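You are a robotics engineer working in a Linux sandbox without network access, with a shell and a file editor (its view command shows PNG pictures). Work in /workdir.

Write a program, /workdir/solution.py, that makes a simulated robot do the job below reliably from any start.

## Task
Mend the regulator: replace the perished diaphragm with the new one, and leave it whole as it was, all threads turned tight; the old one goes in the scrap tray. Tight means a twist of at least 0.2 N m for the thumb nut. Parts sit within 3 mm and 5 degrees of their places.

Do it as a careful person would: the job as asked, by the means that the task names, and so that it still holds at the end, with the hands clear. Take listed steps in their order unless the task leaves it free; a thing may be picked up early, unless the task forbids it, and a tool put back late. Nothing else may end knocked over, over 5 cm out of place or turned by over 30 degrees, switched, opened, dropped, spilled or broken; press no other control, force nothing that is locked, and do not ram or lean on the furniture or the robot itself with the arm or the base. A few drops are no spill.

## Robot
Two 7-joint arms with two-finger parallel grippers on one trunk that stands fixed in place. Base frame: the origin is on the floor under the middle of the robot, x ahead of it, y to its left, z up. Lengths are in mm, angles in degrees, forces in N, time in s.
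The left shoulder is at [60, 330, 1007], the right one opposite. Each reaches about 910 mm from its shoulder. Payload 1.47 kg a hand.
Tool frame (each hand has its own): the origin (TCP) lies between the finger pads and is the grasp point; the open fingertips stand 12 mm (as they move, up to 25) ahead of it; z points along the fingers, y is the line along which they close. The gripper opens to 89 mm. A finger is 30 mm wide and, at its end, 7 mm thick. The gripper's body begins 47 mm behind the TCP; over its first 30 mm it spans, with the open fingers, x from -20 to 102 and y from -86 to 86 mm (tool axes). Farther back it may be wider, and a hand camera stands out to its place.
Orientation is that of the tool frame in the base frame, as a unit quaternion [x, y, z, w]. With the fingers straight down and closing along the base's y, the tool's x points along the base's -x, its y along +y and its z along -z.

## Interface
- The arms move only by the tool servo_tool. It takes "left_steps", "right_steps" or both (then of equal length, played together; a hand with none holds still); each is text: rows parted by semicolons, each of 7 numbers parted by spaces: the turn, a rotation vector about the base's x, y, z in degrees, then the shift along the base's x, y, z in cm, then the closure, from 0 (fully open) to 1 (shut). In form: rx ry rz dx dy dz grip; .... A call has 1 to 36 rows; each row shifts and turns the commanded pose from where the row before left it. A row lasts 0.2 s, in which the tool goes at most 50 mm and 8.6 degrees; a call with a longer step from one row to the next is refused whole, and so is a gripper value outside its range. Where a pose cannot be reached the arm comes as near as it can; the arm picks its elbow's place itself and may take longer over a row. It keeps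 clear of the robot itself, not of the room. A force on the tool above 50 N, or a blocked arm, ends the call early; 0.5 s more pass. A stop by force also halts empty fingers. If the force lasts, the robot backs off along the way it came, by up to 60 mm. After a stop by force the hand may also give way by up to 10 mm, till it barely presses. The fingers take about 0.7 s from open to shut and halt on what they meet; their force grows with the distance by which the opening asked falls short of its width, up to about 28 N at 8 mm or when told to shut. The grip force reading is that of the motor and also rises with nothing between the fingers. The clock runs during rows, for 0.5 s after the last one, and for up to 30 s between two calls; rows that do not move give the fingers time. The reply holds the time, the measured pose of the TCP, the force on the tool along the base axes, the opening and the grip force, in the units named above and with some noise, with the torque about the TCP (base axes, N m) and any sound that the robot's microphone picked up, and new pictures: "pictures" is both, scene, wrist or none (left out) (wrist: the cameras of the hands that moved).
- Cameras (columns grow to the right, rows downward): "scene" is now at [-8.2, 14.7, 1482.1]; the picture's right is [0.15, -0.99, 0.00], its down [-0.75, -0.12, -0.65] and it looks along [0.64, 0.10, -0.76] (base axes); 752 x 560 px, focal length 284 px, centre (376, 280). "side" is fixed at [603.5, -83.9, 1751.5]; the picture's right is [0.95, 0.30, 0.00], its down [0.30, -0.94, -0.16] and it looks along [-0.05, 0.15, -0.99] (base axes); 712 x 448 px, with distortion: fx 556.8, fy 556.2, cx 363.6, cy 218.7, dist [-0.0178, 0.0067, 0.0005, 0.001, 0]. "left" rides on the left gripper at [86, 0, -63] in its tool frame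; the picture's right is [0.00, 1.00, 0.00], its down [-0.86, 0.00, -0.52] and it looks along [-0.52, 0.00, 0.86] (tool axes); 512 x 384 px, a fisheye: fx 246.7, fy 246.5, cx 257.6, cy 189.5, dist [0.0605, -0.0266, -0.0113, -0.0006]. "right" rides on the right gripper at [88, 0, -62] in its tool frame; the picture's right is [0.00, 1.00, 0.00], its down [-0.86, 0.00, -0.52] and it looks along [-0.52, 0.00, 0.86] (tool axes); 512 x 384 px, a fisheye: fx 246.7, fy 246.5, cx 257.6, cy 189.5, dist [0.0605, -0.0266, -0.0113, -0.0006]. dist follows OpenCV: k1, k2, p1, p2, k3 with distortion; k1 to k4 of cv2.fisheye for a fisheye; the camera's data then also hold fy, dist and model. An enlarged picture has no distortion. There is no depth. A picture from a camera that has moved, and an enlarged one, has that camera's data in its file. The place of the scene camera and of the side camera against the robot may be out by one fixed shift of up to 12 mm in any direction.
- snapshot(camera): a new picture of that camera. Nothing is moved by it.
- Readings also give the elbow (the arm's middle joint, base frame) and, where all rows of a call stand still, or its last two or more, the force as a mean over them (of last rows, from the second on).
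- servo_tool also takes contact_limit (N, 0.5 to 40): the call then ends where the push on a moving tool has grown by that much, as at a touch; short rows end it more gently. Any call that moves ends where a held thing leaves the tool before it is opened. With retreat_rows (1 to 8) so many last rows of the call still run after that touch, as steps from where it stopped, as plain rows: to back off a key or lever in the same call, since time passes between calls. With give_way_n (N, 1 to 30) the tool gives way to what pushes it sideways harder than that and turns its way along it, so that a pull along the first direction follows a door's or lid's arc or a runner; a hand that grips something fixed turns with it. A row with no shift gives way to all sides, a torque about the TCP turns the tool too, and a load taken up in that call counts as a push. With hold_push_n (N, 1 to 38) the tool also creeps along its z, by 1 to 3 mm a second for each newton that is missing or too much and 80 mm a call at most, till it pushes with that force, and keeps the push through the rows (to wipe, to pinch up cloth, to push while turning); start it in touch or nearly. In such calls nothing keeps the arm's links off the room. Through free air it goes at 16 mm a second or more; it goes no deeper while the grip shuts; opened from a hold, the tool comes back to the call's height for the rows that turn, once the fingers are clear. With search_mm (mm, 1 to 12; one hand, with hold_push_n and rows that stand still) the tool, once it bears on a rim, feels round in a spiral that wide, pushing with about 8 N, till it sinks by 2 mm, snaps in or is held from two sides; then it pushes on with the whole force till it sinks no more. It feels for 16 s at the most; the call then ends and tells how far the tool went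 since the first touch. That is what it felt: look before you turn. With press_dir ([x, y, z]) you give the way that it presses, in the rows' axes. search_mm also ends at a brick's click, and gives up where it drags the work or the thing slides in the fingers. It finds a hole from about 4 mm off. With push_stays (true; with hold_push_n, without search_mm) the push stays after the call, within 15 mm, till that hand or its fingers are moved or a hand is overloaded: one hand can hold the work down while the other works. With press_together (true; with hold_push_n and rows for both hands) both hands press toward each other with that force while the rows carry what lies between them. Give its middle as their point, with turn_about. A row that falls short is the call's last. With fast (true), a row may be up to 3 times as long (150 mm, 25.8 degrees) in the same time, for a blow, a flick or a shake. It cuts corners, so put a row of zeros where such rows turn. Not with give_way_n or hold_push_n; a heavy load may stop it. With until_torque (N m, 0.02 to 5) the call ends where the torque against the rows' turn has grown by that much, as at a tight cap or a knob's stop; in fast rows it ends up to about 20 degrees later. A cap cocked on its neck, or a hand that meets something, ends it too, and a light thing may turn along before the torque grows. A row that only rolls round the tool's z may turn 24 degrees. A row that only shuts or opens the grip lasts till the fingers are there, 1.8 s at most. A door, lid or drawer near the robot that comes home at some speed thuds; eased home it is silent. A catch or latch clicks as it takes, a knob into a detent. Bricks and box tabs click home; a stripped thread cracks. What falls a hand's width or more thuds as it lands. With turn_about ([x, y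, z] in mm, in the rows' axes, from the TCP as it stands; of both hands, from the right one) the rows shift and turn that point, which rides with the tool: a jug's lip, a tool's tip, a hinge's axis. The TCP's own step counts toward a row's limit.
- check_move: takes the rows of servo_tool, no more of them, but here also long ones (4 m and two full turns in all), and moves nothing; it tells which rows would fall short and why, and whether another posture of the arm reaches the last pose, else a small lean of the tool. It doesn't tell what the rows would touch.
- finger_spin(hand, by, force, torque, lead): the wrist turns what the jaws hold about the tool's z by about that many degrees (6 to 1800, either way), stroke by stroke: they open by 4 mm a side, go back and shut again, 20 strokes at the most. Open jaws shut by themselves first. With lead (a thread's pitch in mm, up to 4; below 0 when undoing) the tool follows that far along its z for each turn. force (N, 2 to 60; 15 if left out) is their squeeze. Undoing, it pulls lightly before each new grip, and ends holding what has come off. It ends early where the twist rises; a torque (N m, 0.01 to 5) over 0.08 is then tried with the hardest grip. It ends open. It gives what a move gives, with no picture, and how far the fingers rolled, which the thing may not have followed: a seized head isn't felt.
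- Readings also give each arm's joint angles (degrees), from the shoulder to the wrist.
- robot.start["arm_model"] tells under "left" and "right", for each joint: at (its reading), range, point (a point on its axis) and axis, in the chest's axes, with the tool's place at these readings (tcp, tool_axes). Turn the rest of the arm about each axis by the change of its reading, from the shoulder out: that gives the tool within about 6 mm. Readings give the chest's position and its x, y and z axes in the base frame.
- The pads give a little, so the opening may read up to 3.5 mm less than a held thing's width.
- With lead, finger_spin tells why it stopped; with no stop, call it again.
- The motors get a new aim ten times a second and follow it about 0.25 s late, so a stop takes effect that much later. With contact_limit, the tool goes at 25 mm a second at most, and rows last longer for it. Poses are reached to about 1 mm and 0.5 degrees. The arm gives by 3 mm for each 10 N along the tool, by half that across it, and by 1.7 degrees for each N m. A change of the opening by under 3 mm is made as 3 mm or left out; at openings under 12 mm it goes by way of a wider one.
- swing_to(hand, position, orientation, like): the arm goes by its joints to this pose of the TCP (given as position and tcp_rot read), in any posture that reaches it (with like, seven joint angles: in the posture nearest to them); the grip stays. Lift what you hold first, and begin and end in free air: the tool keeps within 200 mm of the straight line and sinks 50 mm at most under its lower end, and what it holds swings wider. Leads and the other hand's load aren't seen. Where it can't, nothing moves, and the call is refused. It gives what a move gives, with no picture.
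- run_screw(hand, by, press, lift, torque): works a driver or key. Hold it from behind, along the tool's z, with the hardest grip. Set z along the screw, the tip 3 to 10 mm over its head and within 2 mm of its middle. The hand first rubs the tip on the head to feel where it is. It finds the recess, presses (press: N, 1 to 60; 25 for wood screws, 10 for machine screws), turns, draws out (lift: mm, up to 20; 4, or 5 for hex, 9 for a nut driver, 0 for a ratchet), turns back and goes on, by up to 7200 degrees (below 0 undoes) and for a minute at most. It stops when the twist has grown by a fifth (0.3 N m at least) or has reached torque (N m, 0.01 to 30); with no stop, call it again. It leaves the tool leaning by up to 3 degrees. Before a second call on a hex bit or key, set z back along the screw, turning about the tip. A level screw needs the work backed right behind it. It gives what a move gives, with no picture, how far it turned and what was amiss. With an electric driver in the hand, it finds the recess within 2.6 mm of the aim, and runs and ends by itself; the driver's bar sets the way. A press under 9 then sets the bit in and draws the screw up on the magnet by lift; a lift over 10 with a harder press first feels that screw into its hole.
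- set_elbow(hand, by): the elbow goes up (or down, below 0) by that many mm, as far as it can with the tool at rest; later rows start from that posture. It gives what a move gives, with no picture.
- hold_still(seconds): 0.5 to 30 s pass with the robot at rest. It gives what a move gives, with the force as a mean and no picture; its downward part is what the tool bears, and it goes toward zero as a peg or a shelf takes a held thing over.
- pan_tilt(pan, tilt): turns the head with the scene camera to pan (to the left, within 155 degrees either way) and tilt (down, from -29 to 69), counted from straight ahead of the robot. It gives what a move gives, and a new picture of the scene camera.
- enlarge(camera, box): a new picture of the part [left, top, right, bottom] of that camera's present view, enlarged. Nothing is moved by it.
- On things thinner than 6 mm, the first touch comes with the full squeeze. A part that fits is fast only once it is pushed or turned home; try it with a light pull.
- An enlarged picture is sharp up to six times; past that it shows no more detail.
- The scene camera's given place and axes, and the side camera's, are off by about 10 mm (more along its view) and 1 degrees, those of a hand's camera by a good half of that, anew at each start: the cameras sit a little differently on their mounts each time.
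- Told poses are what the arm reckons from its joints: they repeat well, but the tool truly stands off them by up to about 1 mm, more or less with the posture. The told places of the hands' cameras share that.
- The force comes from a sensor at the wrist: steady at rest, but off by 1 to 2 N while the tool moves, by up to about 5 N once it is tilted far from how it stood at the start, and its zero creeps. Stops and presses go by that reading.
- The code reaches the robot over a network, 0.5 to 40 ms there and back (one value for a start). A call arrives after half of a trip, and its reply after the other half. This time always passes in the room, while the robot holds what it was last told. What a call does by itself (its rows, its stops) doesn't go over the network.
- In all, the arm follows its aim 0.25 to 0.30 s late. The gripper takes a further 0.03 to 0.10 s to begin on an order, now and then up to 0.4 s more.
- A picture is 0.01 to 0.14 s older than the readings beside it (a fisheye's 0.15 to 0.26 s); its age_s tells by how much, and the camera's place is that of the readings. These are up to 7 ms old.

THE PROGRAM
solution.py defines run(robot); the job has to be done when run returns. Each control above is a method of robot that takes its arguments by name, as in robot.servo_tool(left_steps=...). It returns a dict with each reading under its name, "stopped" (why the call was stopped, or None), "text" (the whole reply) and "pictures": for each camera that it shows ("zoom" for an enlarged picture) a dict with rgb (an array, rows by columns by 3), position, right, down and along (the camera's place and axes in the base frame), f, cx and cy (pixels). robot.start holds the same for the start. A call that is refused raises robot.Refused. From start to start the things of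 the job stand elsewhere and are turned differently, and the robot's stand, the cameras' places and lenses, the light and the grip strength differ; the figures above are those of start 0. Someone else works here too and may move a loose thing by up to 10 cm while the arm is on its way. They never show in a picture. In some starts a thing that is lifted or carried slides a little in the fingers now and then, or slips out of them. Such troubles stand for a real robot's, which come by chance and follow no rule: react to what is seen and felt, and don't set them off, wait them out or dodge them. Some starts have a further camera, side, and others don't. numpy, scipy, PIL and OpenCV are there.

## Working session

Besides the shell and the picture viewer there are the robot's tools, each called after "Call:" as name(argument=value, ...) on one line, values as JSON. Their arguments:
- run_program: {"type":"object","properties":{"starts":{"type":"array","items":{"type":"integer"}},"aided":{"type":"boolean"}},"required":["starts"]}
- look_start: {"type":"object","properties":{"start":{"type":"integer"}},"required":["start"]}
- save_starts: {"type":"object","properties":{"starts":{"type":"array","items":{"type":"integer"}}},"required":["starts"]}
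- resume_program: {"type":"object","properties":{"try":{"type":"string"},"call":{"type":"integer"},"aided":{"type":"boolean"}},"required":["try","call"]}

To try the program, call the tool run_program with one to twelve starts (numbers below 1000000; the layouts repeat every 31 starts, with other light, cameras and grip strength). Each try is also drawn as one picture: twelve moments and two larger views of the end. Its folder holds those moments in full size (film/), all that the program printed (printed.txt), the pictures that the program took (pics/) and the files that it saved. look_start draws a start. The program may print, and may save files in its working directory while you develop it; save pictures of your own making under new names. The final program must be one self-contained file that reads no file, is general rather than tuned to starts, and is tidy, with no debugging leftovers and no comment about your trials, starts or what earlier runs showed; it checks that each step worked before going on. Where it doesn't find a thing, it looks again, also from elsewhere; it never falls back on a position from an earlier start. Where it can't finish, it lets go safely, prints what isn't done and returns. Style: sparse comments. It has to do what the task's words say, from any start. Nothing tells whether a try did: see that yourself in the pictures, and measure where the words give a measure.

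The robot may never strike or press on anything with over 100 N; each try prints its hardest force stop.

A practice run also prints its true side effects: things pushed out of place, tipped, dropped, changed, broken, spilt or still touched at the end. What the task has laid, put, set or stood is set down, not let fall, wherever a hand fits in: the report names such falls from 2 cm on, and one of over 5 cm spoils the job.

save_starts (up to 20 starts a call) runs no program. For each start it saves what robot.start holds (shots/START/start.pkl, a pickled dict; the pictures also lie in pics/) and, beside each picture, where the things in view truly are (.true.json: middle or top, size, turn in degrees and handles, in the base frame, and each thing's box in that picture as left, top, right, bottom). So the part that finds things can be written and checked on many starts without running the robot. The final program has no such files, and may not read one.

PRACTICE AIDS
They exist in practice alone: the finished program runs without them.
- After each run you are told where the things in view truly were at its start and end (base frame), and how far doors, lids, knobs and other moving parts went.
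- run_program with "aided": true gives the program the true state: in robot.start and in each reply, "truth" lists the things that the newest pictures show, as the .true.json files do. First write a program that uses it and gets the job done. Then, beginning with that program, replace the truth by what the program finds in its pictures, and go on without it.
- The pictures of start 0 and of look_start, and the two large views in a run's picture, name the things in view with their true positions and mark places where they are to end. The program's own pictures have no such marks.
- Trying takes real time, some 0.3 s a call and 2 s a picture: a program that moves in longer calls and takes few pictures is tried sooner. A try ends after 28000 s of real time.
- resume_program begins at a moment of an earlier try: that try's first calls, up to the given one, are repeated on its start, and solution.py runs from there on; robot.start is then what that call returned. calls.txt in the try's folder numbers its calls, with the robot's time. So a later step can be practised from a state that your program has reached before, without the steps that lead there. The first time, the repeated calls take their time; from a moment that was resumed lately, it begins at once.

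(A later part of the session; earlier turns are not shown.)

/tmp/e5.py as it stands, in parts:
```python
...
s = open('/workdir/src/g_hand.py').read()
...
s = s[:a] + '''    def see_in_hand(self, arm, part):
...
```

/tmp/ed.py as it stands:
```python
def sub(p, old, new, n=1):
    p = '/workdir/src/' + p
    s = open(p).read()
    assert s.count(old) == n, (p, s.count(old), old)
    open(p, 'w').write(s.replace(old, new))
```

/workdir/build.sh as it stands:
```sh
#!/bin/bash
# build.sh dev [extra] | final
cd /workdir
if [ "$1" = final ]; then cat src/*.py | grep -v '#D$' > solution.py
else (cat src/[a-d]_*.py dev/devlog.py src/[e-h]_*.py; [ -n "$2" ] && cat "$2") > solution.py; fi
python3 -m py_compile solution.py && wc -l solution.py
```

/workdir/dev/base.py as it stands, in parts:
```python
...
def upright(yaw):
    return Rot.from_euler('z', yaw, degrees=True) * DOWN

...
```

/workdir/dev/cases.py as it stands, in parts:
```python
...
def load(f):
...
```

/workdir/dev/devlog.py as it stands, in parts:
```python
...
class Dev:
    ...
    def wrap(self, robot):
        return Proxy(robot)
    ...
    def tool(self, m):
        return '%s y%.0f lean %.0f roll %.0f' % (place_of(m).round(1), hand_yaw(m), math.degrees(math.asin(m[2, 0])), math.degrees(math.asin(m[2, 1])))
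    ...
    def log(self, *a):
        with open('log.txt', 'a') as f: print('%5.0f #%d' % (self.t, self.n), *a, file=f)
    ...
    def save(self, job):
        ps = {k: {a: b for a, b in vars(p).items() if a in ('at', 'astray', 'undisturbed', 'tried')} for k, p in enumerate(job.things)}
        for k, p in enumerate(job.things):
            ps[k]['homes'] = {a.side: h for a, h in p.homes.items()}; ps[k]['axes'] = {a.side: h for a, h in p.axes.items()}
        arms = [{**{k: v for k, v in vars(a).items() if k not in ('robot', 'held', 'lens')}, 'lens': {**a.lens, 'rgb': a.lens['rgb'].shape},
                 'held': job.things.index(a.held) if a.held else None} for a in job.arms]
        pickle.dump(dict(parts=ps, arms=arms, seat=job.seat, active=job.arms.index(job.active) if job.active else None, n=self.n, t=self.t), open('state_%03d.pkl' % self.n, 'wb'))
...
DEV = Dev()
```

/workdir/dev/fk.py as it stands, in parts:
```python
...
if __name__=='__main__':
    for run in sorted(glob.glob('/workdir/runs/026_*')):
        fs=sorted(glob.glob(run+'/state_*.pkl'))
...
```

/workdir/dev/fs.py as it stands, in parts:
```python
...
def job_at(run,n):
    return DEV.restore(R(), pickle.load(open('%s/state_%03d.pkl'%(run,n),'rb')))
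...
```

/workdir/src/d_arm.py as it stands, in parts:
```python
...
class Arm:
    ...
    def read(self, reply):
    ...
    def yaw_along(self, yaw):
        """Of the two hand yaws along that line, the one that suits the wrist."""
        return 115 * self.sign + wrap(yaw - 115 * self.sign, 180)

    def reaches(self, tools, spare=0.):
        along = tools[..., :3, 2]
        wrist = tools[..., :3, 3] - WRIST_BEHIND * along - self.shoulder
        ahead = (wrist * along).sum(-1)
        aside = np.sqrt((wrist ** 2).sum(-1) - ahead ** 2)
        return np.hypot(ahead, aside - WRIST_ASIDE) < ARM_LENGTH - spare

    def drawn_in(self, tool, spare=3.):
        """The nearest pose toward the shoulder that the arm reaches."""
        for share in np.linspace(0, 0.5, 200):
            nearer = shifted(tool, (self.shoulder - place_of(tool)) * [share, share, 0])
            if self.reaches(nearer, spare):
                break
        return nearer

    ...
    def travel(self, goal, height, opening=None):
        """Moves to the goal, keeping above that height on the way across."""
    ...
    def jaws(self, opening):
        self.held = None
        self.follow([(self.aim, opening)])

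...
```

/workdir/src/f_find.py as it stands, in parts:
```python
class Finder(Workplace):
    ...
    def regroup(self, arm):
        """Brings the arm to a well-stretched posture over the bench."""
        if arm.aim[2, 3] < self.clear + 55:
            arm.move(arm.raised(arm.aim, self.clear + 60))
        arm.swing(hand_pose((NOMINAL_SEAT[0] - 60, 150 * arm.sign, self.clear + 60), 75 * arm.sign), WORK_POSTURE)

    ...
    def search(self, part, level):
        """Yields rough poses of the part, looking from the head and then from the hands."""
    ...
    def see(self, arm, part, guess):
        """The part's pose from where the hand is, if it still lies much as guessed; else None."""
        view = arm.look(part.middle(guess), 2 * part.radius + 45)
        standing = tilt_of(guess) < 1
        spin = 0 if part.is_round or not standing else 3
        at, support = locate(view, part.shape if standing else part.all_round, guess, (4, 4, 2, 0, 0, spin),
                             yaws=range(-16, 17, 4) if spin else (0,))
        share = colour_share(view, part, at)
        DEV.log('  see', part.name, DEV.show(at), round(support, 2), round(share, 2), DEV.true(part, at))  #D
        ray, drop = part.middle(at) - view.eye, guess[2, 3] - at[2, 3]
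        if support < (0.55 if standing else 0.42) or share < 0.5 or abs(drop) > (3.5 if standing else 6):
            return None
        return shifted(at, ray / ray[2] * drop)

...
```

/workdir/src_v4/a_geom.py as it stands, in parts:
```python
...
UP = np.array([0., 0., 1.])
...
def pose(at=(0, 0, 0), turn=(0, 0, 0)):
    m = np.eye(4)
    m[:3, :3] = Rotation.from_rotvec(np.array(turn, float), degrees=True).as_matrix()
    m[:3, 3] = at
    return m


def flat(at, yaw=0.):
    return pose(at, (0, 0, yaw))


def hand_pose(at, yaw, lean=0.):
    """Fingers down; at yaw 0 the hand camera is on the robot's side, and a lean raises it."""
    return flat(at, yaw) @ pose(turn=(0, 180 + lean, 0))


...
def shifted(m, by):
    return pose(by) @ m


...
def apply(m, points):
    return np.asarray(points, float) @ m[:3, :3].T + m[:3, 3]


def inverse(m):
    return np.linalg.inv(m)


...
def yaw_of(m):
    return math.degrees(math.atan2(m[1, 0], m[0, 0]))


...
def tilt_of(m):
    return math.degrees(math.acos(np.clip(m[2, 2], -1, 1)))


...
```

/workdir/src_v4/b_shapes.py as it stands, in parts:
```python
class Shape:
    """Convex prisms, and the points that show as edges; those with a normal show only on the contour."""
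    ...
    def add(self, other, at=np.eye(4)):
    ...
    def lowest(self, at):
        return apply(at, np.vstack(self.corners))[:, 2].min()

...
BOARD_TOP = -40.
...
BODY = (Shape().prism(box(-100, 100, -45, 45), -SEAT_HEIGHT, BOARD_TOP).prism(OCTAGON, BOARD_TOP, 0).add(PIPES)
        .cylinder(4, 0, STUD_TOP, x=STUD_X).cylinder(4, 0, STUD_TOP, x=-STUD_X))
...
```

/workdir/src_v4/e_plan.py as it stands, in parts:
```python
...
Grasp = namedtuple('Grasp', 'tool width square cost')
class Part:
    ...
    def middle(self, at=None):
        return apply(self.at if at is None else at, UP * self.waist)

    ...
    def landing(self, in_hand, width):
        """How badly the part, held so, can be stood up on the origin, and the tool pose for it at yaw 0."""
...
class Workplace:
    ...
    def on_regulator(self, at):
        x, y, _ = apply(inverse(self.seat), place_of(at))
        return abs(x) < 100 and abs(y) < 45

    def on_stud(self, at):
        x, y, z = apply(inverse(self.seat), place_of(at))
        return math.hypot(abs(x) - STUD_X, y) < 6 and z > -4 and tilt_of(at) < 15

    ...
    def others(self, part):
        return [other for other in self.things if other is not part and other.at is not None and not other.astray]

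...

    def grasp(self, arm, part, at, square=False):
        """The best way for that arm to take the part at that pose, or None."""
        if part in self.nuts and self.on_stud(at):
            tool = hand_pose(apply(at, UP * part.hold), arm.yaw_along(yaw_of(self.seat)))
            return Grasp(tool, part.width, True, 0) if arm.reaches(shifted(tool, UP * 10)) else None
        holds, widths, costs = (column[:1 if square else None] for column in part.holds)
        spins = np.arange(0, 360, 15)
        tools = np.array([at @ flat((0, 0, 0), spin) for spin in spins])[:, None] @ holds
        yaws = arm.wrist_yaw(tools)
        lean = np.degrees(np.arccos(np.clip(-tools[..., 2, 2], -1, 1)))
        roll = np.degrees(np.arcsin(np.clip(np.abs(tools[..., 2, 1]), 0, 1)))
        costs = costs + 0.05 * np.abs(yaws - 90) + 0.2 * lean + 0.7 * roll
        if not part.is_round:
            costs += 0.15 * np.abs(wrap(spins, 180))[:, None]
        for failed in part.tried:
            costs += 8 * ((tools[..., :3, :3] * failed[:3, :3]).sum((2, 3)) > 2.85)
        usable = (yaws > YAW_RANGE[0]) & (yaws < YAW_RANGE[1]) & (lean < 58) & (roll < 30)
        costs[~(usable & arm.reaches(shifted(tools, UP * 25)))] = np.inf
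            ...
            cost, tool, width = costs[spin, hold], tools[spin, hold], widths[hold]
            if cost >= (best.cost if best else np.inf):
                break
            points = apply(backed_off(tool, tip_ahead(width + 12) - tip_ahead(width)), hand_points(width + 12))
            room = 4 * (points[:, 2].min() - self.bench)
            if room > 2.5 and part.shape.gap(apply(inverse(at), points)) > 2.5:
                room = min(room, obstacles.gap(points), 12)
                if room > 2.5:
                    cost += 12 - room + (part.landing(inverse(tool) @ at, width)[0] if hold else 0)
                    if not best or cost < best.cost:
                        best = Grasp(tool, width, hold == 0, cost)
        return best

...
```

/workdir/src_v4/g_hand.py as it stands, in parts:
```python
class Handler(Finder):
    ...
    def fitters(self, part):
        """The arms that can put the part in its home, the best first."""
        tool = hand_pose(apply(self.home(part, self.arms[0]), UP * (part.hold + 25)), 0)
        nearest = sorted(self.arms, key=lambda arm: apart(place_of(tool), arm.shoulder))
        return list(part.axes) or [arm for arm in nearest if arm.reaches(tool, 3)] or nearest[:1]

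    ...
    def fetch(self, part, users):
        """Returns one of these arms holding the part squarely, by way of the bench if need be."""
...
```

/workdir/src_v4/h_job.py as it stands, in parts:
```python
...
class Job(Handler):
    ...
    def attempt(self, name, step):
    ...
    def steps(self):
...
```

```bash
cd /workdir; cat > dev/p2.py <<'E'
def run(robot):
    robot = DEV.wrap(robot)
    job = Job(robot)
    for name, step in job.steps()[:3]:
        DEV.log('==', name); job.attempt(name, step)
    nut = job.nuts[0]
    rng = np.random.default_rng(int(robot.start['left_position'][1] * 10))
    def drop():
        arm = job.fetch(nut, job.fitters(nut))
        job.regroup(arm)
        yaw = arm.sign * rng.choice([90, 150, 200])
        goal = arm.drawn_in(hand_pose((job.seat[0, 3] - 85, job.seat[1, 3] + rng.uniform(-150, 100), job.bench + rng.uniform(50, 110)), yaw, rng.uniform(25, 50)))
        arm.travel(goal, job.clear)
        nut.at, nut.astray = arm.at @ arm.in_hand, True
        arm.jaws(50)
        DEV.log('== DROPPED', DEV.tool(goal))
        job.regroup(arm)
    for k in range(7):
        DEV.save(job)
        if not job.attempt('dropping', drop):
            break
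    job.attempt('stow', job.stow)
E
./build.sh dev dev/p2.py
```

```text
1563 solution.py
```

Call:
run_program(starts=[42,44,45,63,14,31,64,12], aided=true)

```text
start 42: the program ran to its end; ended at 877 s after 405 calls; force stops 0; side effects: none; picture: runs/029_start42/film.png
truly, at the start (base frame, mm): new diaphragm middle [646.0, -216.0, 751.0], turned 128.0 degrees; regulator cover middle [655.0, -20.0, 814.0], turned -90.0 degrees; thumb nut middle [655.0, 24.0, 816.0], turned -90.0 degrees; thumb nut middle [655.0, -64.0, 816.0], turned -90.0 degrees; scrap top [655.0, 250.0, 744.0], turned -90.0 degrees
truly, at the end (base frame, mm): new diaphragm middle [646.0, -216.0, 751.0], turned 128.0 degrees; regulator cover middle [655.0, -20.0, 814.0], turned -90.0 degrees; thumb nut middle [575.0, -150.0, 750.0], turned -158.0 degrees; thumb nut middle [655.0, -64.0, 816.0], turned -90.0 degrees; scrap top [655.0, 250.0, 744.0], turned -90.0 degrees

start 44: the program ran to its end; ended at 973 s after 465 calls; force stops 0; side effects: none; picture: runs/029_start44/film.png
truly, at the start (base frame, mm): new diaphragm middle [641.0, -281.0, 751.0], turned -6.0 degrees; regulator cover middle [655.0, -70.0, 814.0], turned -90.0 degrees; thumb nut middle [655.0, -26.0, 816.0], turned -90.0 degrees; thumb nut middle [655.0, -114.0, 816.0], turned -90.0 degrees; scrap top [655.0, 200.0, 744.0], turned -90.0 degrees; scrap tray middle [655.0, 200.0, 754.0], turned -90.0 degrees
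truly, at the end (base frame, mm): new diaphragm middle [641.0, -281.0, 751.0], turned -6.0 degrees; regulator cover middle [655.0, -70.0, 814.0], turned -90.0 degrees; thumb nut middle [587.0, -159.0, 752.0], turned -61.0 degrees; thumb nut middle [655.0, -114.0, 816.0], turned -90.0 degrees; scrap top [655.0, 200.0, 744.0], turned -90.0 degrees
While taking off the first nut: the thumb nut slipped out of the fingers.
While dropping: the thumb nut slipped out of the fingers.
While dropping: the thumb nut slipped out of the fingers.
While dropping: the thumb nut slipped out of the fingers.
While dropping: the thumb nut slipped out of the fingers.
While dropping: the thumb nut slipped out of the fingers.

start 45: the program ran to its end; ended at 750 s after 355 calls; force stops 0; side effects: none; picture: runs/029_start45/film.png
truly, at the start (base frame, mm): new diaphragm middle [727.0, -198.0, 751.0], turned -78.0 degrees; regulator cover middle [655.0, -20.0, 814.0], turned -90.0 degrees; thumb nut middle [655.0, 24.0, 816.0], turned -90.0 degrees; thumb nut middle [655.0, -64.0, 816.0], turned -90.0 degrees; scrap top [655.0, 250.0, 744.0], turned -90.0 degrees; scrap tray middle [655.0, 250.0, 754.0], turned -90.0 degrees
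truly, at the end (base frame, mm): new diaphragm middle [727.0, -198.0, 751.0], turned -78.0 degrees; regulator cover middle [655.0, -20.0, 814.0], turned -90.0 degrees; thumb nut middle [582.0, -84.0, 748.0], turned 15.0 degrees; thumb nut middle [655.0, -64.0, 816.0], turned -90.0 degrees; scrap top [655.0, 250.0, 744.0], turned -90.0 degrees
While dropping: the fingers met something on the way to the thumb nut.

start 63: the program ran to its end; ended at 687 s after 317 calls; force stops 0; side effects: none; picture: runs/029_start63/film.png
truly, at the start (base frame, mm): new diaphragm middle [617.0, -86.0, 751.0], turned -117.0 degrees; regulator cover middle [705.0, 80.0, 814.0], turned -90.0 degrees; thumb nut middle [705.0, 124.0, 816.0], turned -90.0 degrees; thumb nut middle [705.0, 36.0, 816.0], turned -90.0 degrees; scrap top [705.0, 350.0, 744.0], turned -90.0 degrees; scrap tray middle [705.0, 350.0, 754.0], turned -90.0 degrees
truly, at the end (base frame, mm): new diaphragm middle [618.0, -88.0, 751.0], turned -117.0 degrees; regulator cover middle [705.0, 80.0, 814.0], turned -90.0 degrees; thumb nut middle [636.0, 14.0, 750.0], turned 83.0 degrees; thumb nut middle [705.0, 36.0, 816.0], turned -90.0 degrees; scrap top [705.0, 350.0, 744.0], turned -90.0 degrees
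While dropping: no hand can get at the thumb nut.
While dropping: no hand can get at the thumb nut.
While dropping: no hand can get at the thumb nut.
While dropping: no hand can get at the thumb nut.
While dropping: no hand can get at the thumb nut.
While dropping: no hand can get at the thumb nut.
While dropping: no hand can get at the thumb nut.
While dropping: no hand can get at the thumb nut.
While dropping: no hand can get at the thumb nut.

start 14: the program ran to its end; ended at 787 s after 386 calls; force stops 0; side effects: none; picture: runs/029_start14/film.png
truly, at the start (base frame, mm): new diaphragm middle [727.0, -198.0, 751.0], turned -78.0 degrees; regulator cover middle [655.0, -20.0, 814.0], turned -90.0 degrees; thumb nut middle [655.0, 24.0, 816.0], turned -90.0 degrees; thumb nut middle [655.0, -64.0, 816.0], turned -90.0 degrees; scrap top [655.0, 250.0, 744.0], turned -90.0 degrees
truly, at the end (base frame, mm): new diaphragm middle [727.0, -198.0, 751.0], turned -78.0 degrees; regulator cover middle [655.0, -20.0, 814.0], turned -90.0 degrees; thumb nut middle [571.0, -87.0, 748.0], turned -25.0 degrees; thumb nut middle [655.0, -64.0, 816.0], turned -90.0 degrees; scrap top [655.0, 250.0, 744.0], turned -90.0 degrees

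start 31: the program ran to its end; ended at 424 s after 187 calls; force stops 0; side effects: none; picture: runs/029_start31/film.png
truly, at the start (base frame, mm): new diaphragm middle [608.0, -197.0, 751.0], turned -146.0 degrees; regulator cover middle [655.0, -20.0, 814.0], turned -90.0 degrees; thumb nut middle [655.0, 24.0, 816.0], turned -90.0 degrees; thumb nut middle [655.0, -64.0, 816.0], turned -90.0 degrees; scrap top [655.0, 250.0, 744.0], turned -90.0 degrees
truly, at the end (base frame, mm): new diaphragm middle [608.0, -197.0, 751.0], turned -146.0 degrees; regulator cover middle [655.0, -20.0, 814.0], turned -90.0 degrees; thumb nut middle [588.0, 50.0, 750.0], turned 30.0 degrees; thumb nut middle [655.0, -64.0, 816.0], turned -90.0 degrees; scrap top [655.0, 250.0, 744.0], turned -90.0 degrees
While dropping: no hand can get at the thumb nut.
While dropping: no hand can get at the thumb nut.
While dropping: no hand can get at the thumb nut.
While dropping: no hand can get at the thumb nut.
While dropping: no hand can get at the thumb nut.
While dropping: no hand can get at the thumb nut.
While dropping: no hand can get at the thumb nut.
While dropping: no hand can get at the thumb nut.
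While dropping: no hand can get at the thumb nut.

start 64: the program ran to its end; ended at 479 s after 218 calls; force stops 0; side effects: none; picture: runs/029_start64/film.png
truly, at the start (base frame, mm): new diaphragm middle [744.0, -109.0, 751.0], turned -40.0 degrees; regulator cover middle [655.0, -120.0, 814.0], turned -90.0 degrees; thumb nut middle [655.0, -76.0, 816.0], turned -90.0 degrees; thumb nut middle [655.0, -164.0, 816.0], turned -90.0 degrees; scrap top [655.0, 150.0, 744.0], turned -90.0 degrees; scrap tray middle [655.0, 150.0, 754.0], turned -90.0 degrees; milk bar leaflet middle [896.0, -335.0, 873.0], turned 90.0 degrees
truly, at the end (base frame, mm): new diaphragm middle [744.0, -109.0, 751.0], turned -40.0 degrees; regulator cover middle [655.0, -120.0, 814.0], turned -90.0 degrees; thumb nut middle [584.0, -104.0, 750.0], turned 146.0 degrees; thumb nut middle [655.0, -164.0, 816.0], turned -90.0 degrees; scrap top [655.0, 150.0, 744.0], turned -90.0 degrees
While dropping: no hand can get at the thumb nut.
While dropping: no hand can get at the thumb nut.
While dropping: no hand can get at the thumb nut.
While dropping: no hand can get at the thumb nut.
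While dropping: no hand can get at the thumb nut.
While dropping: no hand can get at the thumb nut.
While dropping: no hand can get at the thumb nut.
While dropping: no hand can get at the thumb nut.
While dropping: no hand can get at the thumb nut.

start 12: the program ran to its end; ended at 980 s after 459 calls; force stops 0; side effects: none; picture: runs/029_start12/film.png
truly, at the start (base frame, mm): new diaphragm middle [659.0, -186.0, 751.0], turned 79.0 degrees; regulator cover middle [655.0, -20.0, 814.0], turned -90.0 degrees; thumb nut middle [655.0, 24.0, 816.0], turned -90.0 degrees; thumb nut middle [655.0, -64.0, 816.0], turned -90.0 degrees; scrap top [655.0, 250.0, 744.0], turned -90.0 degrees; scrap tray middle [655.0, 250.0, 754.0], turned -90.0 degrees
truly, at the end (base frame, mm): new diaphragm middle [659.0, -186.0, 751.0], turned 79.0 degrees; regulator cover middle [655.0, -20.0, 814.0], turned -90.0 degrees; thumb nut middle [579.0, -164.0, 750.0], turned 161.0 degrees; thumb nut middle [655.0, -64.0, 816.0], turned -90.0 degrees; scrap top [655.0, 250.0, 744.0], turned -90.0 degrees
While dropping: the thumb nut is no longer where it was.
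While dropping: the thumb nut is no longer where it was.
While dropping: the thumb nut is no longer where it was.
While dropping: the thumb nut is no longer where it was.
```

```bash
cd /workdir; for s in 63 31 64; do echo "--- $s"; W=170 dev/lg 029_start$s 90 | grep -B3 -m1 "no hand"; done; echo --- 12;  W=170 dev/lg 029_start12 90 | grep -B4 "TROUBLE"; echo --- 45;  W=170 dev/lg 029_start45 90 | grep -B5 -A4 "TROUBLE"; echo --- 44;  W=170 dev/lg 029_start44 80 | grep -B3 "TROUBLE" | grep -v see
```

```text
--- 63
  491 #228   see thumb nut [595.9   4.4 739.8] y89.9 t0.0 1.0 1.0 | err [ 0.9  0.4 -0.2] ty 144.0 tilt 0
  505 #236 == DROPPED [620.2 -61.7 840.2] y90 lean 34 roll 0
  531 #250   examine thumb nut [638.4   8.7 744.2] y119.1 t44.8 0.95 | err [ 0.2 -0.1 -0.1] ty 83.0 tilt 44
  531 #250 TROUBLE no hand can get at the thumb nut
--- 31
  240 #104   see thumb nut [545.8  23.5 740.1] y90.5 t0.0 1.0 1.0 | err [-0.2  0.5  0.1] ty -54.0 tilt 0
  256 #112 == DROPPED [571.   51.5 794.3] y-160 lean 41 roll 0
  271 #120   examine thumb nut [591.1  55.  745.4] y-87.5 t45.1 0.92 | err [0.4 0.  1. ] ty 30.0 tilt 44
  271 #120 TROUBLE no hand can get at the thumb nut
--- 64
  299 #135   see thumb nut [571.5 -96.8 742.4] y90.7 t0.0 0.73 1.0 | err [-0.5  3.2  2.4] ty -81.0 tilt 0
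  315 #143 == DROPPED [ 570.6 -105.4  810.5] y160 lean 35 roll 0
  329 #151   examine thumb nut [ 587.3 -108.5  744.5] y127.0 t44.4 0.83 | err [0.8 0.4 0.3] ty 146.0 tilt 44
  329 #151 TROUBLE no hand can get at the thumb nut
--- 12
  703 #330 == DROPPED [569.5  31.3 791.1] y-160 lean 49 roll 0
  718 #338   examine thumb nut [586.1  40.9 739.4] y149.6 t1.4 0.88 | err [-0.9  1.1 -0.6] ty 15.0 tilt 0
  728 #340 pick thumb nut left [580.3  42.7 769.5] y165 lean -0 roll 0 ((26), F, (29.68452551631794))
  734 #342   see thumb nut [589.3  40.6 743.3] y90.3 t0.0 1.0 1.0 | err [2.3 0.6 3.3] ty 15.0 tilt 0
  734 #342 TROUBLE the thumb nut is no longer where it was
  748 #351   examine thumb nut [585.7  41.  738.7] y59.9 t1.9 0.88 | err [-1.1  1.2 -1.3] ty 15.0 tilt 0
  756 #353 pick thumb nut left [580.2  42.8 769.5] y165 lean -0 roll 0 ((26), F, (29.855605556380972))
  761 #355   see thumb nut [589.2  40.5 743.2] y90.3 t0.0 1.0 1.0 | err [2.2 0.5 3.2] ty 15.0 tilt 0
  761 #355 TROUBLE the thumb nut is no longer where it was
  775 #364   examine thumb nut [586.1  41.  739.5] y-150.2 t0.9 0.9 | err [-0.9  1.1 -0.5] ty 15.0 tilt 0
  787 #366 pick thumb nut left [580.4  42.7 769.5] y165 lean -0 roll 0 ((26), F, (29.731626629106593))
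  792 #368   see thumb nut [589.6  40.5 743.7] y90.3 t0.0 0.99 1.0 | err [2.6 0.5 3.7] ty 15.0 tilt 0
  792 #368 TROUBLE the thumb nut is no longer where it was
  808 #377   examine thumb nut [585.7  40.2 739.6] y89.6 t4.1 0.85 | err [-1.   0.7 -0.5] ty 15.0 tilt 0
  816 #379 pick thumb nut left [580.3  42.5 769.5] y165 lean -0 roll 0 ((26), F, (29.79475797012993))
  822 #381   see thumb nut [589.2  40.4 743.1] y90.3 t0.0 1.0 1.0 | err [2.2 0.4 3.1] ty 15.0 tilt 0
  822 #381 TROUBLE the thumb nut is no longer where it was
--- 45
  401 #181   see thumb nut [548.1 -58.9 740.4] y90.0 t0.0 1.0 1.0 | err [1.1 0.1 0.4] ty 69.0 tilt 0
  415 #189 == DROPPED [569.8  45.7 824.2] y90 lean 45 roll 0
  427 #197   examine thumb nut [575.   20.4 752.6] y-127.8 t90.3 0.83 | err [-0.  -0.6  0.6] ty 59.0 tilt 90
  437 #199 pick thumb nut left [576.4  19.6 773. ] y150 lean 10 roll 0 ((26), F, (163.40209221686683))
  442 #201   see thumb nut [575.3  20.7 752.7] y150.2 t90.3 0.91 1.0 | err [ 0.3 -0.3  0.6] ty 59.0 tilt 90
  445 #203 TROUBLE the fingers met something on the way to the thumb nut
  460 #212   examine thumb nut [575.3  20.5 752.2] y-28.7 t89.4 0.82 | err [ 0.2 -0.6  0.3] ty 59.0 tilt 90
  474 #218 pick thumb nut right [581.8  16.6 776.8] y-31 lean 19 roll 0 ((26), F, (130.1987217258345))
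  477 #220   see thumb nut [574.9  21.  752.2] y-30.6 t89.4 0.85 1.0 | err [-0.2 -0.1  0.3] ty 59.0 tilt 90
  492 #227 set down thumb nut [550.2  93.2 769.5] y-90.0 t20.0 w26.0 f[-0.3, 0.7, 1.5] tq[-0.1, 0.0, 0.01] True -0.5
--- 44
  229 #96 free after 25 [655.3 -26.4 849.6] y-45.5 t0.3 w24.8 f[0.3, -0.2, -0.5] tq[0.02, 0.05, 0.01]
  234 #98     reply: stopped in row 11 (right hand): the held thing left the tool; the commanded pose is now the measured one
  234 #98 TROUBLE the thumb nut slipped out of the fingers
--
  445 #203 pick thumb nut right [ 554.1 -156.8  770.7] y-179 lean 50 roll 0 ((26), F, (78.47901613438742))
  459 #210     reply: stopped in row 4 (right hand): the held thing left the tool; the commanded pose is now the measured one
  459 #210 TROUBLE the thumb nut slipped out of the fingers
--
  474 #218 pick thumb nut right [ 586.7 -152.9  767.5] y180 lean -0 roll 0 ((26), T, (9.204570182827947))
  495 #227     reply: stopped in row 19 (right hand): the held thing left the tool; the commanded pose is now the measured one
  495 #227 TROUBLE the thumb nut slipped out of the fingers
--
  674 #314 pick thumb nut right [545.9 -21.2 767.5] y-90 lean -0 roll 0 ((26), T, (0.024012608933358593))
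  688 #321     reply: stopped in row 3 (right hand): the held thing left the tool; the commanded pose is now the measured one
  688 #321 TROUBLE the thumb nut slipped out of the fingers
--
  746 #350 pick thumb nut right [550.6  29.1 767.5] y-90 lean -0 roll 0 ((26), T, (0.024012608933358593))
  760 #357     reply: stopped in row 6 (right hand): the held thing left the tool; the commanded pose is now the measured one
  760 #357 TROUBLE the thumb nut slipped out of the fingers
--
  839 #397 pick thumb nut right [545.2 -41.4 767.5] y-75 lean -0 roll 0 ((26), T, (0.7515141946354646))
  848 #404     reply: stopped in row 5 (right hand): the held thing left the tool; the commanded pose is now the measured one
  848 #404 TROUBLE the thumb nut slipped out of the fingers
```

```bash
cd /workdir; for r in runs/029_*; do grep -h ' pick \|TROUBLE\|left the tool\|set down\|lower ' $r/log.txt | awk -v r=${r#runs/} '/ pick /{if(p)print r,p,"ok"; p=$0} /left the tool/{row=$7} /TROUBLE/{if(p){print r,p,"-->",$3,$4,$5,$6,$7,$8,row; p=""}} END{if(p)print r,p,"ok"}'; done | grep False | sed 's/np.int64//; s/np.False_,/F/; s/np.float64//; s/(\([0-9]*\)\.[0-9]*))/\1/' | cut -c1-200; cat dev/fs.py; for r in runs/029_*; do awk -v r=$r 'NR>2{if($5>a)a=$5; if($8<b)b=$8}END{print r,a,b}' $r/trace.txt; done
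```

```text
029_start12   287 #126 pick thumb nut left [561.5  61.8 770.1] y102 lean 54 roll 0 ((26), F 75 ok
029_start12   372 #167 pick thumb nut right [ 590.4 -135.6  769.1] y-131 lean 58 roll 1 ((26), F 220 ok
029_start12   413 #187 pick thumb nut right [553.5 -83.3 771.1] y-76 lean 49 roll 0 ((26), F 79 ok
029_start12   504 #232 pick thumb nut right [ 564.8 -111.1  775.4] y-100 lean -32 roll 10 ((26), F 49 ok
029_start12   597 #278 pick thumb nut right [566.4 -42.7 773.1] y-92 lean 1 roll 15 ((26), F 128 ok
029_start12   639 #298 pick thumb nut right [ 553.6 -111.3  771.4] y-102 lean -24 roll 0 ((26), F 34 ok
029_start12   728 #340 pick thumb nut left [580.3  42.7 769.5] y165 lean -0 roll 0 ((26), F 29 --> TROUBLE the thumb nut is no 
029_start12   756 #353 pick thumb nut left [580.2  42.8 769.5] y165 lean -0 roll 0 ((26), F 29 --> TROUBLE the thumb nut is no 
029_start12   787 #366 pick thumb nut left [580.4  42.7 769.5] y165 lean -0 roll 0 ((26), F 29 --> TROUBLE the thumb nut is no 
029_start12   816 #379 pick thumb nut left [580.3  42.5 769.5] y165 lean -0 roll 0 ((26), F 29 --> TROUBLE the thumb nut is no 
029_start12   846 #392 pick thumb nut left [580.   39.6 769.5] y-165 lean -0 roll 0 ((26), F 29 ok
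029_start12   920 #429 pick thumb nut right [569.   -5.9 771.5] y-175 lean 44 roll 0 ((26), F 33 ok
029_start14   358 #166 pick thumb nut left [570.5 -23.5 770.9] y148 lean 45 roll 0 ((26), F 37 ok
029_start14   430 #203 pick thumb nut right [ 554.4 -101.8  769.4] y-83 lean 51 roll 0 ((26), F 229 ok
029_start14   479 #227 pick thumb nut left [547.9 -22.8 773.1] y105 lean 2 roll 0 ((26), F 124 ok
029_start14   526 #251 pick thumb nut right [544.2  37.2 770.8] y-96 lean 45 roll 0 ((26), F 29 ok
029_start14   649 #316 pick thumb nut right [567.5 -57.5 770.5] y172 lean 48 roll 0 ((26), F 34 ok
029_start14   729 #356 pick thumb nut right [566.1 -37.9 770.4] y174 lean 49 roll 0 ((26), F 34 ok
029_start42   294 #126 pick thumb nut right [564.9 -78.6 770.1] y-152 lean 51 roll 0 ((26), F 232 ok
029_start42   341 #146 pick thumb nut right [ 550.2 -159.9  771.2] y-88 lean 49 roll 0 ((26), F 73 ok
029_start42   436 #191 pick thumb nut right [ 620.7 -166.2  771.5] y-95 lean 45 roll 0 ((26), F 29 ok
029_start42   577 #262 pick thumb nut left [523.4   8.7 770.8] y160 lean 50 roll 0 ((26), F 77 ok
029_start42   663 #303 pick thumb nut right [ 601.6 -152.1  772.7] y-152 lean -13 roll 0 ((26), F 49 ok
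029_start42   759 #349 pick thumb nut right [577.7 -16.8 770.3] y-176 lean 50 roll -1 ((26), F 238 ok
029_start42   812 #373 pick thumb nut left [550.9  36.  771.3] y91 lean -28 roll 0 ((26), F 87 ok
029_start44   294 #127 pick thumb nut right [ 583.9 -207.9  771.3] y-95 lean 48 roll 0 ((26), F 73 ok
029_start44   367 #165 pick thumb nut right [571.1 -70.3 772.6] y-51 lean -3 roll 11 ((26), F 107 ok
029_start44   445 #203 pick thumb nut right [ 554.1 -156.8  770.7] y-179 lean 50 roll 0 ((26), F 78 --> TROUBLE the thumb nut slipped out 4
029_start44   516 #238 pick thumb nut right [574.  -84.5 772.2] y-155 lean 11 roll 0 ((26), F 160 ok
029_start44   598 #276 pick thumb nut right [543.3 -35.9 769.1] y-122 lean 58 roll 0 ((26), F 217 ok
029_start44   642 #296 pick thumb nut right [ 546.3 -104.   770.9] y-75 lean 49 roll 0 ((26), F 78 ok
029_start44   711 #332 pick thumb nut right [528.7 -52.7 771.1] y-117 lean 49 roll 0 ((26), F 75 ok
029_start44   821 #385 pick thumb nut right [576.1 -96.7 769.5] y-30 lean -0 roll 0 ((26), F 29 ok
029_start44   905 #433 pick thumb nut right [ 558.8 -199.7  770.7] y178 lean 50 roll 0 ((26), F 78 ok
029_start45   288 #125 pick thumb nut right [581.6 -79.4 770.2] y165 lean -0 roll 0 ((26), F 31 ok
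029_start45   359 #161 pick thumb nut left [562.6  41.7 770.8] y114 lean 51 roll 1 ((26), F 232 ok
029_start45   437 #199 pick thumb nut left [576.4  19.6 773. ] y150 lean 10 roll 0 ((26), F 163 --> TROUBLE the fingers met something on 
029_start45   474 #218 pick thumb nut right [581.8  16.6 776.8] y-31 lean 19 roll 0 ((26), F 130 ok
029_start45   521 #242 pick thumb nut left [553.8  69.7 772.1] y100 lean -23 roll 0 ((26), F 33 ok
029_start45   685 #323 pick thumb nut left [558.1  74.8 770.3] y136 lean 56 roll 0 ((26), F 62 ok
029_start63   283 #125 pick thumb nut right [603.   -6.5 770.7] y-86 lean 49 roll 0 ((26), F 229 ok
029_start63   367 #166 pick thumb nut left [631.9  41.5 770.2] y178 lean 45 roll 0 ((26), F 39 ok
029_start63   442 #204 pick thumb nut right [579.2 -69.3 771.5] y-136 lean 48 roll 0 ((26), F 85 ok
import glob, pickle, sys, os, json, re
import numpy as np, cv2
G={'__name__':__name__}
exec(open('/workdir/solution.py').read(), G); globals().update(G)
DEV.log=lambda *a: None
class R:
    start=None; Refused=Exception
def job_at(run,n):
    return DEV.restore(R(), pickle.load(open('%s/state_%03d.pkl'%(run,n),'rb')))
def view_at(run,n):
    metas=pickle.load(open(run+'/pics.pkl','rb')); m=metas[n]
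    for f in glob.glob(run+'/pics/*.json'):
        if 'true' in f: continue
        j=json.load(open(f))
        if np.allclose(j['position'],m['key'][0],atol=.06) and abs(j['f']-m['key'][1])<.1 and abs(j['cx']-m['key'][2])<.1:
            v=View({**j,'rgb':cv2.imread(f[:-5]+'.png')[...,::-1].copy()},m['mount']); v.fingers.add(fingers(m['width']),m['tool']); v.meta=m; v.file=f[:-5]+'.png'
            return v
runs/029_start12 337.0 -358.9
runs/029_start14 346.9 -360.0
runs/029_start31 335.1 -304.2
runs/029_start42 352.0 -401.0
runs/029_start44 313.1 -370.0
runs/029_start45 324.9 -302.1
runs/029_start63 352.0 -336.9
runs/029_start64 298.1 -342.9
```

```bash
cd /workdir; grep -A3 "#201" runs/029_start45/log.txt | cut -c1-330; grep -A3 "#279" runs/025_start0/log.txt | cut -c1-330;  cat > dev/g1.py <<'E'
exec(open('/workdir/dev/fs.py').read())
import time
from multiprocessing import Pool
run, n = sys.argv[1], int(sys.argv[2]); which = sys.argv[3]
job = job_at('/workdir/runs/' + run, n)
part = {'nut': job.nuts[0], 'cover': job.cover, 'old': job.old, 'new': job.new}[which]
for p in (job.new,):
    if p is not part: p.at = None
tilts = {'nut': (0, 44.5, 90, 180), 'cover': (0, 180), 'old': (0, 140), 'new': (0, 140)}[which]
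solid = Shape().add(BODY, job.seat)
for o in job.others(part): solid.add(o.shape, o.at)
def case(seed):
    rng = np.random.default_rng(seed)
    while True:
        tilt = rng.choice(tilts)
        xy = job.seat[:2, 3] + rng.uniform((-130, -160), (100, 160))
        at = flat((*xy, 0), rng.uniform(0, 360)) @ pose(turn=(0, tilt, 0))
        at = shifted(at, [*(xy - part.middle(at)[:2]), 0])
        level = job.seat[2, 3] + BOARD_TOP if job.on_regulator(flat((*xy, 0))) else job.bench
        at = shifted(at, UP * (level - part.shape.lowest(at)))
        pts = apply(at, np.vstack(part.shape.corners)) + UP * 0.3
        if solid.gap(pts) > 0.05 and solid.gap(part.middle(at)[None]) > 0: break
    part.tried = []
    t = time.time()
    gs = [job.grasp(a, part, at) for a in job.arms]
    gs = [g for g in gs if g]
    return tilt, xy - job.seat[:2, 3], level > job.bench + 1, solid.gap(pts + UP * 3), (min(g.cost for g in gs) if gs else None), time.time() - t
with Pool(8) as pool: res = pool.map(case, range(int(sys.argv[4])))
img = np.full((720, 1300, 3), 255, np.uint8)
px = lambda d: (int(650 - 4 * d[1]), int(300 - 2.9 * d[0]))
cv2.rectangle(img, px((-45, -100)), px((45, 100)), (0, 0, 0))
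for tilt, d, ob, gap, cost, t in res:
    col = (0, 0, 255) if cost is None else (255, 120, 0) if cost > 260 else (0, 170, 0)
    cv2.putText(img, {0: 'o', 44.5: '/', 90: '=', 180: 'x', 140: 'x'}[tilt], px(d), 0, 0.6, col, 2)
cv2.imwrite('/workdir/v.png', img)
for tilt in tilts:
    for name, sel in (('front', lambda r: r[1][0] < 0 and not r[2]), ('back', lambda r: r[1][0] >= 0 and not r[2]), ('board', lambda r: r[2])):
        rs = [r for r in res if r[0] == tilt and sel(r)]
        print(tilt, name, sum(r[4] is not None for r in rs), '/', len(rs), end='   ')
    print()
print('max time', max(r[5] for r in res))
E
nproc; ls runs/029_start31/state*; OMP_NUM_THREADS=1 python3 dev/g1.py 029_start31 $(ls runs/029_start31/state* | head -1 | sed 's/.*_0*//; s/.pkl//') nut 500
```

```text
  442 #201   see thumb nut [575.3  20.7 752.7] y150.2 t90.3 0.91 1.0 | err [ 0.3 -0.3  0.6] true yaw 59.0 tilt 90
  445 #203     reply: stopped in row 5 (left hand): the force on the tool changed by as much as was asked; the commanded pose now lies on the row's line, as far along as the tool got
  445 #203 TROUBLE the fingers met something on the way to the thumb nut
  460 #212    hypotheses [(89, 0.8), (86, 0.66), (90, 0.57), (130, 0.55)]
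  606 #279   see thumb nut [562.1 122.9 749.6] y83.7 t86.6 0.74 1.0 | err [-0.1 -2.2 -1.9] true yaw 177.0 tilt 90
  609 #281     reply: stopped in row 6 (left hand): the force on the tool changed by as much as was asked; the commanded pose now lies on the row's line, as far along as the tool got
  609 #281 TROUBLE the fingers met something on the way to the thumb nut
  622 #290    hypotheses [(83, 0.54), (85, 0.53), (27, 0.51), (76, 0.47)]
2
runs/029_start31/state_101.pkl
runs/029_start31/state_114.pkl
runs/029_start31/state_120.pkl
runs/029_start31/state_128.pkl
runs/029_start31/state_136.pkl
runs/029_start31/state_144.pkl
runs/029_start31/state_152.pkl
runs/029_start31/state_160.pkl
runs/029_start31/state_168.pkl
runs/029_start31/state_176.pkl
runs/029_start31/state_184.pkl
0 front 62 / 62   0 back 29 / 43   0 board 8 / 9   
44.5 front 42 / 52   44.5 back 30 / 54   44.5 board 12 / 17   
90 front 72 / 76   90 back 26 / 52   90 board 6 / 10   
180 front 58 / 58   180 back 32 / 51   180 board 11 / 16   
max time 64.38459730148315
```

View /workdir/v.png

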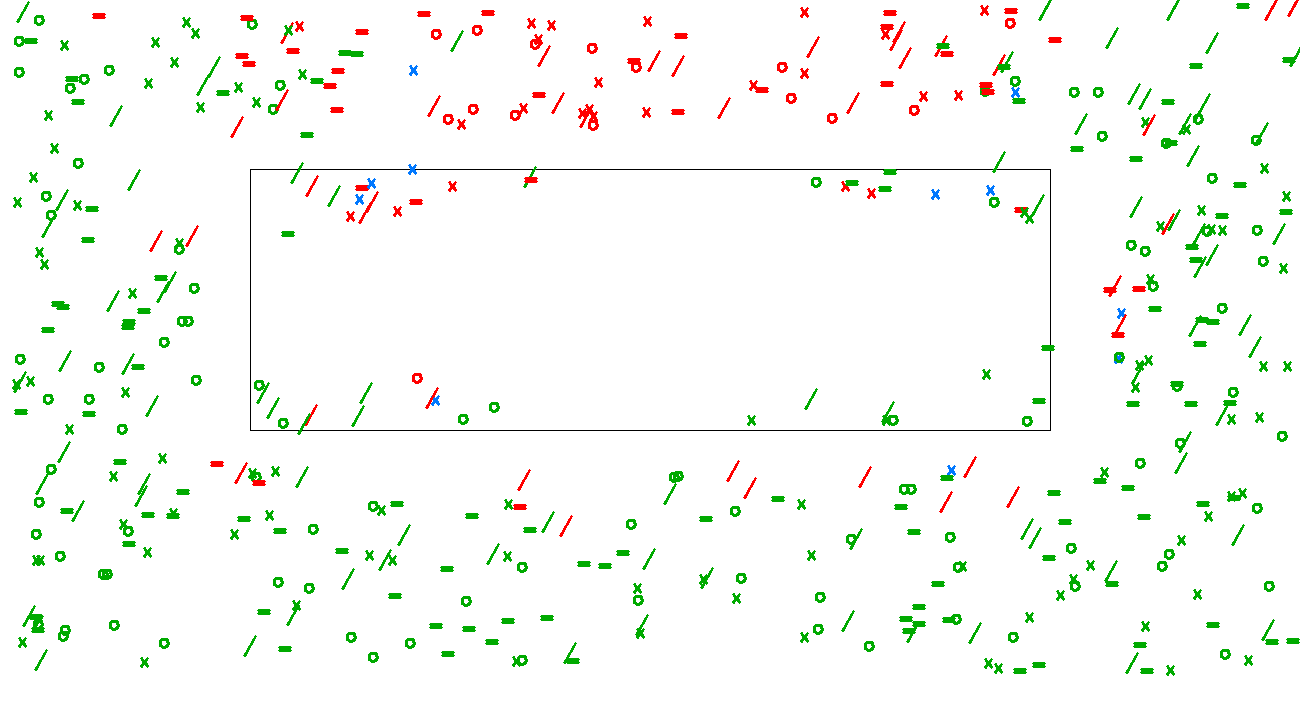

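```bash
cd /workdir; cat > dev/s1.py <<'E'
import glob,re,pickle,numpy as np
np.set_printoptions(suppress=True,precision=0)
for r in sorted(glob.glob('runs/01[6-9]_*')+glob.glob('runs/0[2-9]*')):
    try: L=open(r+'/log.txt').read().split('\n')
    except: continue
    for i,l in enumerate(L):
        if 'TROUBLE' in l and ('slipped' in l or 'no longer between' in l):
            n=int(re.search(r'#(\d+)',l).group(1))
            try: s=pickle.load(open(r+'/state_%03d.pkl'%n,'rb'))
            except: continue
            at=s['arms'][s['active']]['at'][:3,3]-s['seat'][:3,3]
            for m in L[i+1:]:
                g=re.search(r'examine (.*) \[(.*?)\] y\S+ t(\S+) (\S+)',m)
                if g and float(g.group(4))>0.55:
                    print(r[5:],n,g.group(1),'hand',at,'->',np.array(g.group(2).split(),float)-s['seat'][:3,3],'tilt',g.group(3)); break
E
python3 dev/s1.py
```

```text
Traceback (most recent call last):
  File "/workdir/dev/s1.py", line 11, in <module>
    at=s['arms'][s['active']]['at'][:3,3]-s['seat'][:3,3]
                 ~^^^^^^^^^^
KeyError: 'active'
```

```bash
cd /workdir; sed -i "s/            at=s\['arms'\]/            if s.get('active') is None: continue\n&/" dev/s1.py; python3 dev/s1.py
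```

```text
018_start2 92 thumb nut hand [ 1. 43. 43.] -> [-29.  27.  18.] tilt 75.8
018_start2 532 new diaphragm hand [81. 11. -9.] -> [ 89.   4. -55.] tilt 179.6
018_start2 646 new diaphragm hand [-100. -255.  116.] -> [-132. -332.  -55.] tilt 178.9
018_start6 188 thumb nut hand [-108.   79.  115.] -> [-116.   81.  -60.] tilt 2.3
018_start6 308 new diaphragm hand [-90. 158.  16.] -> [ 89. 145. -40.] tilt 138.3
020_start6 209 cover hand [ -92. -101.   70.] -> [-107. -114.  -61.] tilt 0.2
020_start6 223 cover hand [-107. -114.   -5.] -> [-107. -114.  -60.] tilt 0.3
020_start6 239 cover hand [-76. -80.  70.] -> [ -99. -109.  -60.] tilt 0.1
021_start5 227 thumb nut hand [ 2. 44. 42.] -> [ 81. 168. -48.] tilt 87.2
024_start0 154 cover hand [-73.  94.  71.] -> [-91.  61. -49.] tilt 19.5
024_start37 87 thumb nut hand [-0. 44. 70.] -> [ 74. 219. -48.] tilt 89.7
025_start0 139 thumb nut hand [-105.  -31.    3.] -> [-104.  -29.  -60.] tilt 2.1
025_start0 207 cover hand [-72.  97.  71.] -> [-98. 129. -60.] tilt 0.3
025_start0 247 thumb nut hand [-67.  44.  71.] -> [-71.  65. -44.] tilt 179.1
025_start0 308 thumb nut hand [-91. 167.  -8.] -> [-84. 128. -55.] tilt 44.8
025_start0 343 thumb nut hand [-99. 200. -12.] -> [-100.  200.  -60.] tilt 1.8
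025_start0 403 thumb nut hand [-105.  -30.  -12.] -> [-104.  -30.  -60.] tilt 0.6
025_start32 269 thumb nut hand [-104.  -45.  -12.] -> [-105.  -44.  -60.] tilt 1.1
025_start34 221 thumb nut hand [-56.  43.  71.] -> [-71.  53. -45.] tilt 176.8
025_start34 238 thumb nut hand [-81.  56. 109.] -> [-69. 136. -65.] tilt 1.5
025_start34 262 thumb nut hand [-0. 44. 44.] -> [ 2. 45.  5.] tilt 5.9
025_start34 523 thumb nut hand [-93. 159. -13.] -> [-92. 158. -41.] tilt 162.1
025_start35 139 thumb nut hand [  -1. -128.   70.] -> [  49. -165.  -60.] tilt 0.6
025_start35 205 cover hand [-103.  -65.   -4.] -> [-103.  -65.  -60.] tilt 0.3
025_start35 221 cover hand [-56. -35.  70.] -> [-86. -60. -60.] tilt 0.1
025_start35 247 cover hand [-70. -81.  70.] -> [ -87. -112.  -60.] tilt 0.1
025_start35 328 thumb nut hand [  50. -165.  -12.] -> [  49. -164.  -60.] tilt 3.0
025_start36 196 cover hand [-105.  140.   -4.] -> [-106.  140.  -60.] tilt 0.1
025_start39 232 thumb nut hand [-77.  43.  70.] -> [-77.  -6. -66.] tilt 1.4
025_start39 304 thumb nut hand [-114.   24.   97.] -> [-157.  -44.  -56.] tilt 45.5
026_start39 276 thumb nut hand [-24. -68.  70.] -> [ -63. -193.  -45.] tilt 178.2
026_start39 297 thumb nut hand [ -64. -201.   66.] -> [ -77. -187.  -46.] tilt 178.1
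026_start39 314 thumb nut hand [ -78. -195.   -9.] -> [ -80. -185.  -46.] tilt 177.6
026_start39 353 thumb nut hand [ -85. -146.  -10.] -> [ -85. -154.  -60.] tilt 0.1
026_start43 93 thumb nut hand [ 1. 45. 70.] -> [-1. 45. 14.] tilt 1.2
026_start46 131 thumb nut hand [  1. -42.  70.] -> [  0. -45.  14.] tilt 5.6
026_start46 163 cover hand [-109.  -50.   10.] -> [-105.  -50.  -60.] tilt 0.1
026_start46 247 thumb nut hand [-106.   44.  -11.] -> [-106.   41.  -56.] tilt 44.9
026_start46 283 thumb nut hand [-57.  77.  70.] -> [-144.  123.  -45.] tilt 178.3
026_start46 324 thumb nut hand [-97. 170. 115.] -> [-109.   37.  -60.] tilt 0.7
026_start65 221 thumb nut hand [-81.  45.  70.] -> [-129.   37.  -55.] tilt 42.7
026_start65 296 thumb nut hand [ -5. -43.  70.] -> [ -73. -147.  -45.] tilt 177.7
029_start44 98 thumb nut hand [-105.   45.    3.] -> [-106.   45.  -60.] tilt 2.9
029_start44 210 thumb nut hand [-100.  -85.   79.] -> [-69. -82. -60.] tilt 2.3
029_start44 227 thumb nut hand [-85. -11.  32.] -> [-82. -14. -48.] tilt 88.9
029_start44 321 thumb nut hand [-110.   49.   54.] -> [-116.   38.  -48.] tilt 88.9
029_start44 357 thumb nut hand [-105.  100.  119.] -> [-72. 109. -60.] tilt 1.1
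029_start44 404 thumb nut hand [-110.   29.  -12.] -> [-115.   27.  -60.] tilt 1.1
```

```bash
cd /workdir; python3 - <<'E'
exec(open('/tmp/ed.py').read())
sub('e_plan.py','''        """The best way for that arm to take the part at that pose, or None."""
        if part in self.nuts and self.on_stud(at):
            tool = hand_pose(apply(at, UP * part.hold), arm.yaw_along(yaw_of(self.seat)))
            return Grasp(tool, part.width, True, 0) if arm.reaches(shifted(tool, UP * 10)) else None
        holds, widths, costs = (column[:1 if square else None] for column in part.holds)
        spins = np.arange(0, 360, 15)
        tools = np.array([at @ flat((0, 0, 0), spin) for spin in spins])[:, None] @ holds
''','''        """The best way for that arm to take the part at that pose, or None."""
        if part in self.nuts and self.on_stud(at):
            tool = hand_pose(apply(at, UP * part.hold), arm.yaw_along(yaw_of(self.seat)))
            return Grasp(tool, part.width, True, 0) if arm.reaches(shifted(tool, UP * 10)) else None
        holds, widths, costs = (column[:1 if square else None] for column in part.holds)
        spins = np.arange(0, 360, 15)
        frame = flat(part.middle(at) - UP * part.waist, yaw_of(at)) if anyhow else at
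        tools = np.array([frame @ flat((0, 0, 0), spin) for spin in spins])[:, None] @ holds
''')
sub('e_plan.py','''    def grasp(self, arm, part, at, square=False):
        """The best way for that arm to take the part at that pose, or None."""
''','''    def grasp(self, arm, part, at, square=False, anyhow=False):
        """The best way for that arm to take the part at that pose, or None; anyhow takes it as if it stood upright."""
''')
sub('e_plan.py','''                    cost += 12 - room + (part.landing(inverse(tool) @ at, width)[0] if hold else 0)
                    if not best or cost < best.cost:
                        best = Grasp(tool, width, hold == 0, cost)
''','''                    cost += 12 - room + (part.landing(inverse(tool) @ at, width)[0] if hold and not anyhow else 0)
                    if not best or cost < best.cost:
                        best = Grasp(tool, width, hold == 0 and tilt_of(at) < 1, cost)
''')
sub('f_find.py',"or abs(drop) > (3.5 if standing else 6):","or not -6 < drop < (3.5 if standing else 6):")
s=open('dev/g1.py').read()
s=s.replace("    gs = [g for g in gs if g]\n","    gs = [g for g in gs if g]\n    gs = [g._replace(cost=min(g.cost, 250)) for g in gs] or [g._replace(cost=300) for g in [job.grasp(a, part, at, anyhow=True) for a in job.arms] if g]\n").replace('Pool(8)','Pool(2)')
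open('dev/g1.py','w').write(s)
E
./build.sh dev; time OMP_NUM_THREADS=1 python3 dev/g1.py 029_start31 101 nut 500
```

```text
1542 solution.py
Still running in the background as job /tmp/bash_jobs.1000/37827bc06203 (pid 8646).
```

```bash
cat /tmp/bash_jobs.1000/37827bc06203/std*
```

```text
real	9m47.246s
user	17m25.051s
sys	0m1.137s
1542 solution.py
0 front 62 / 62   0 back 29 / 43   0 board 8 / 9   
44.5 front 52 / 52   44.5 back 48 / 54   44.5 board 15 / 17   
90 front 76 / 76   90 back 44 / 52   90 board 9 / 10   
180 front 58 / 58   180 back 32 / 51   180 board 11 / 16   
max time 23.69146966934204
```

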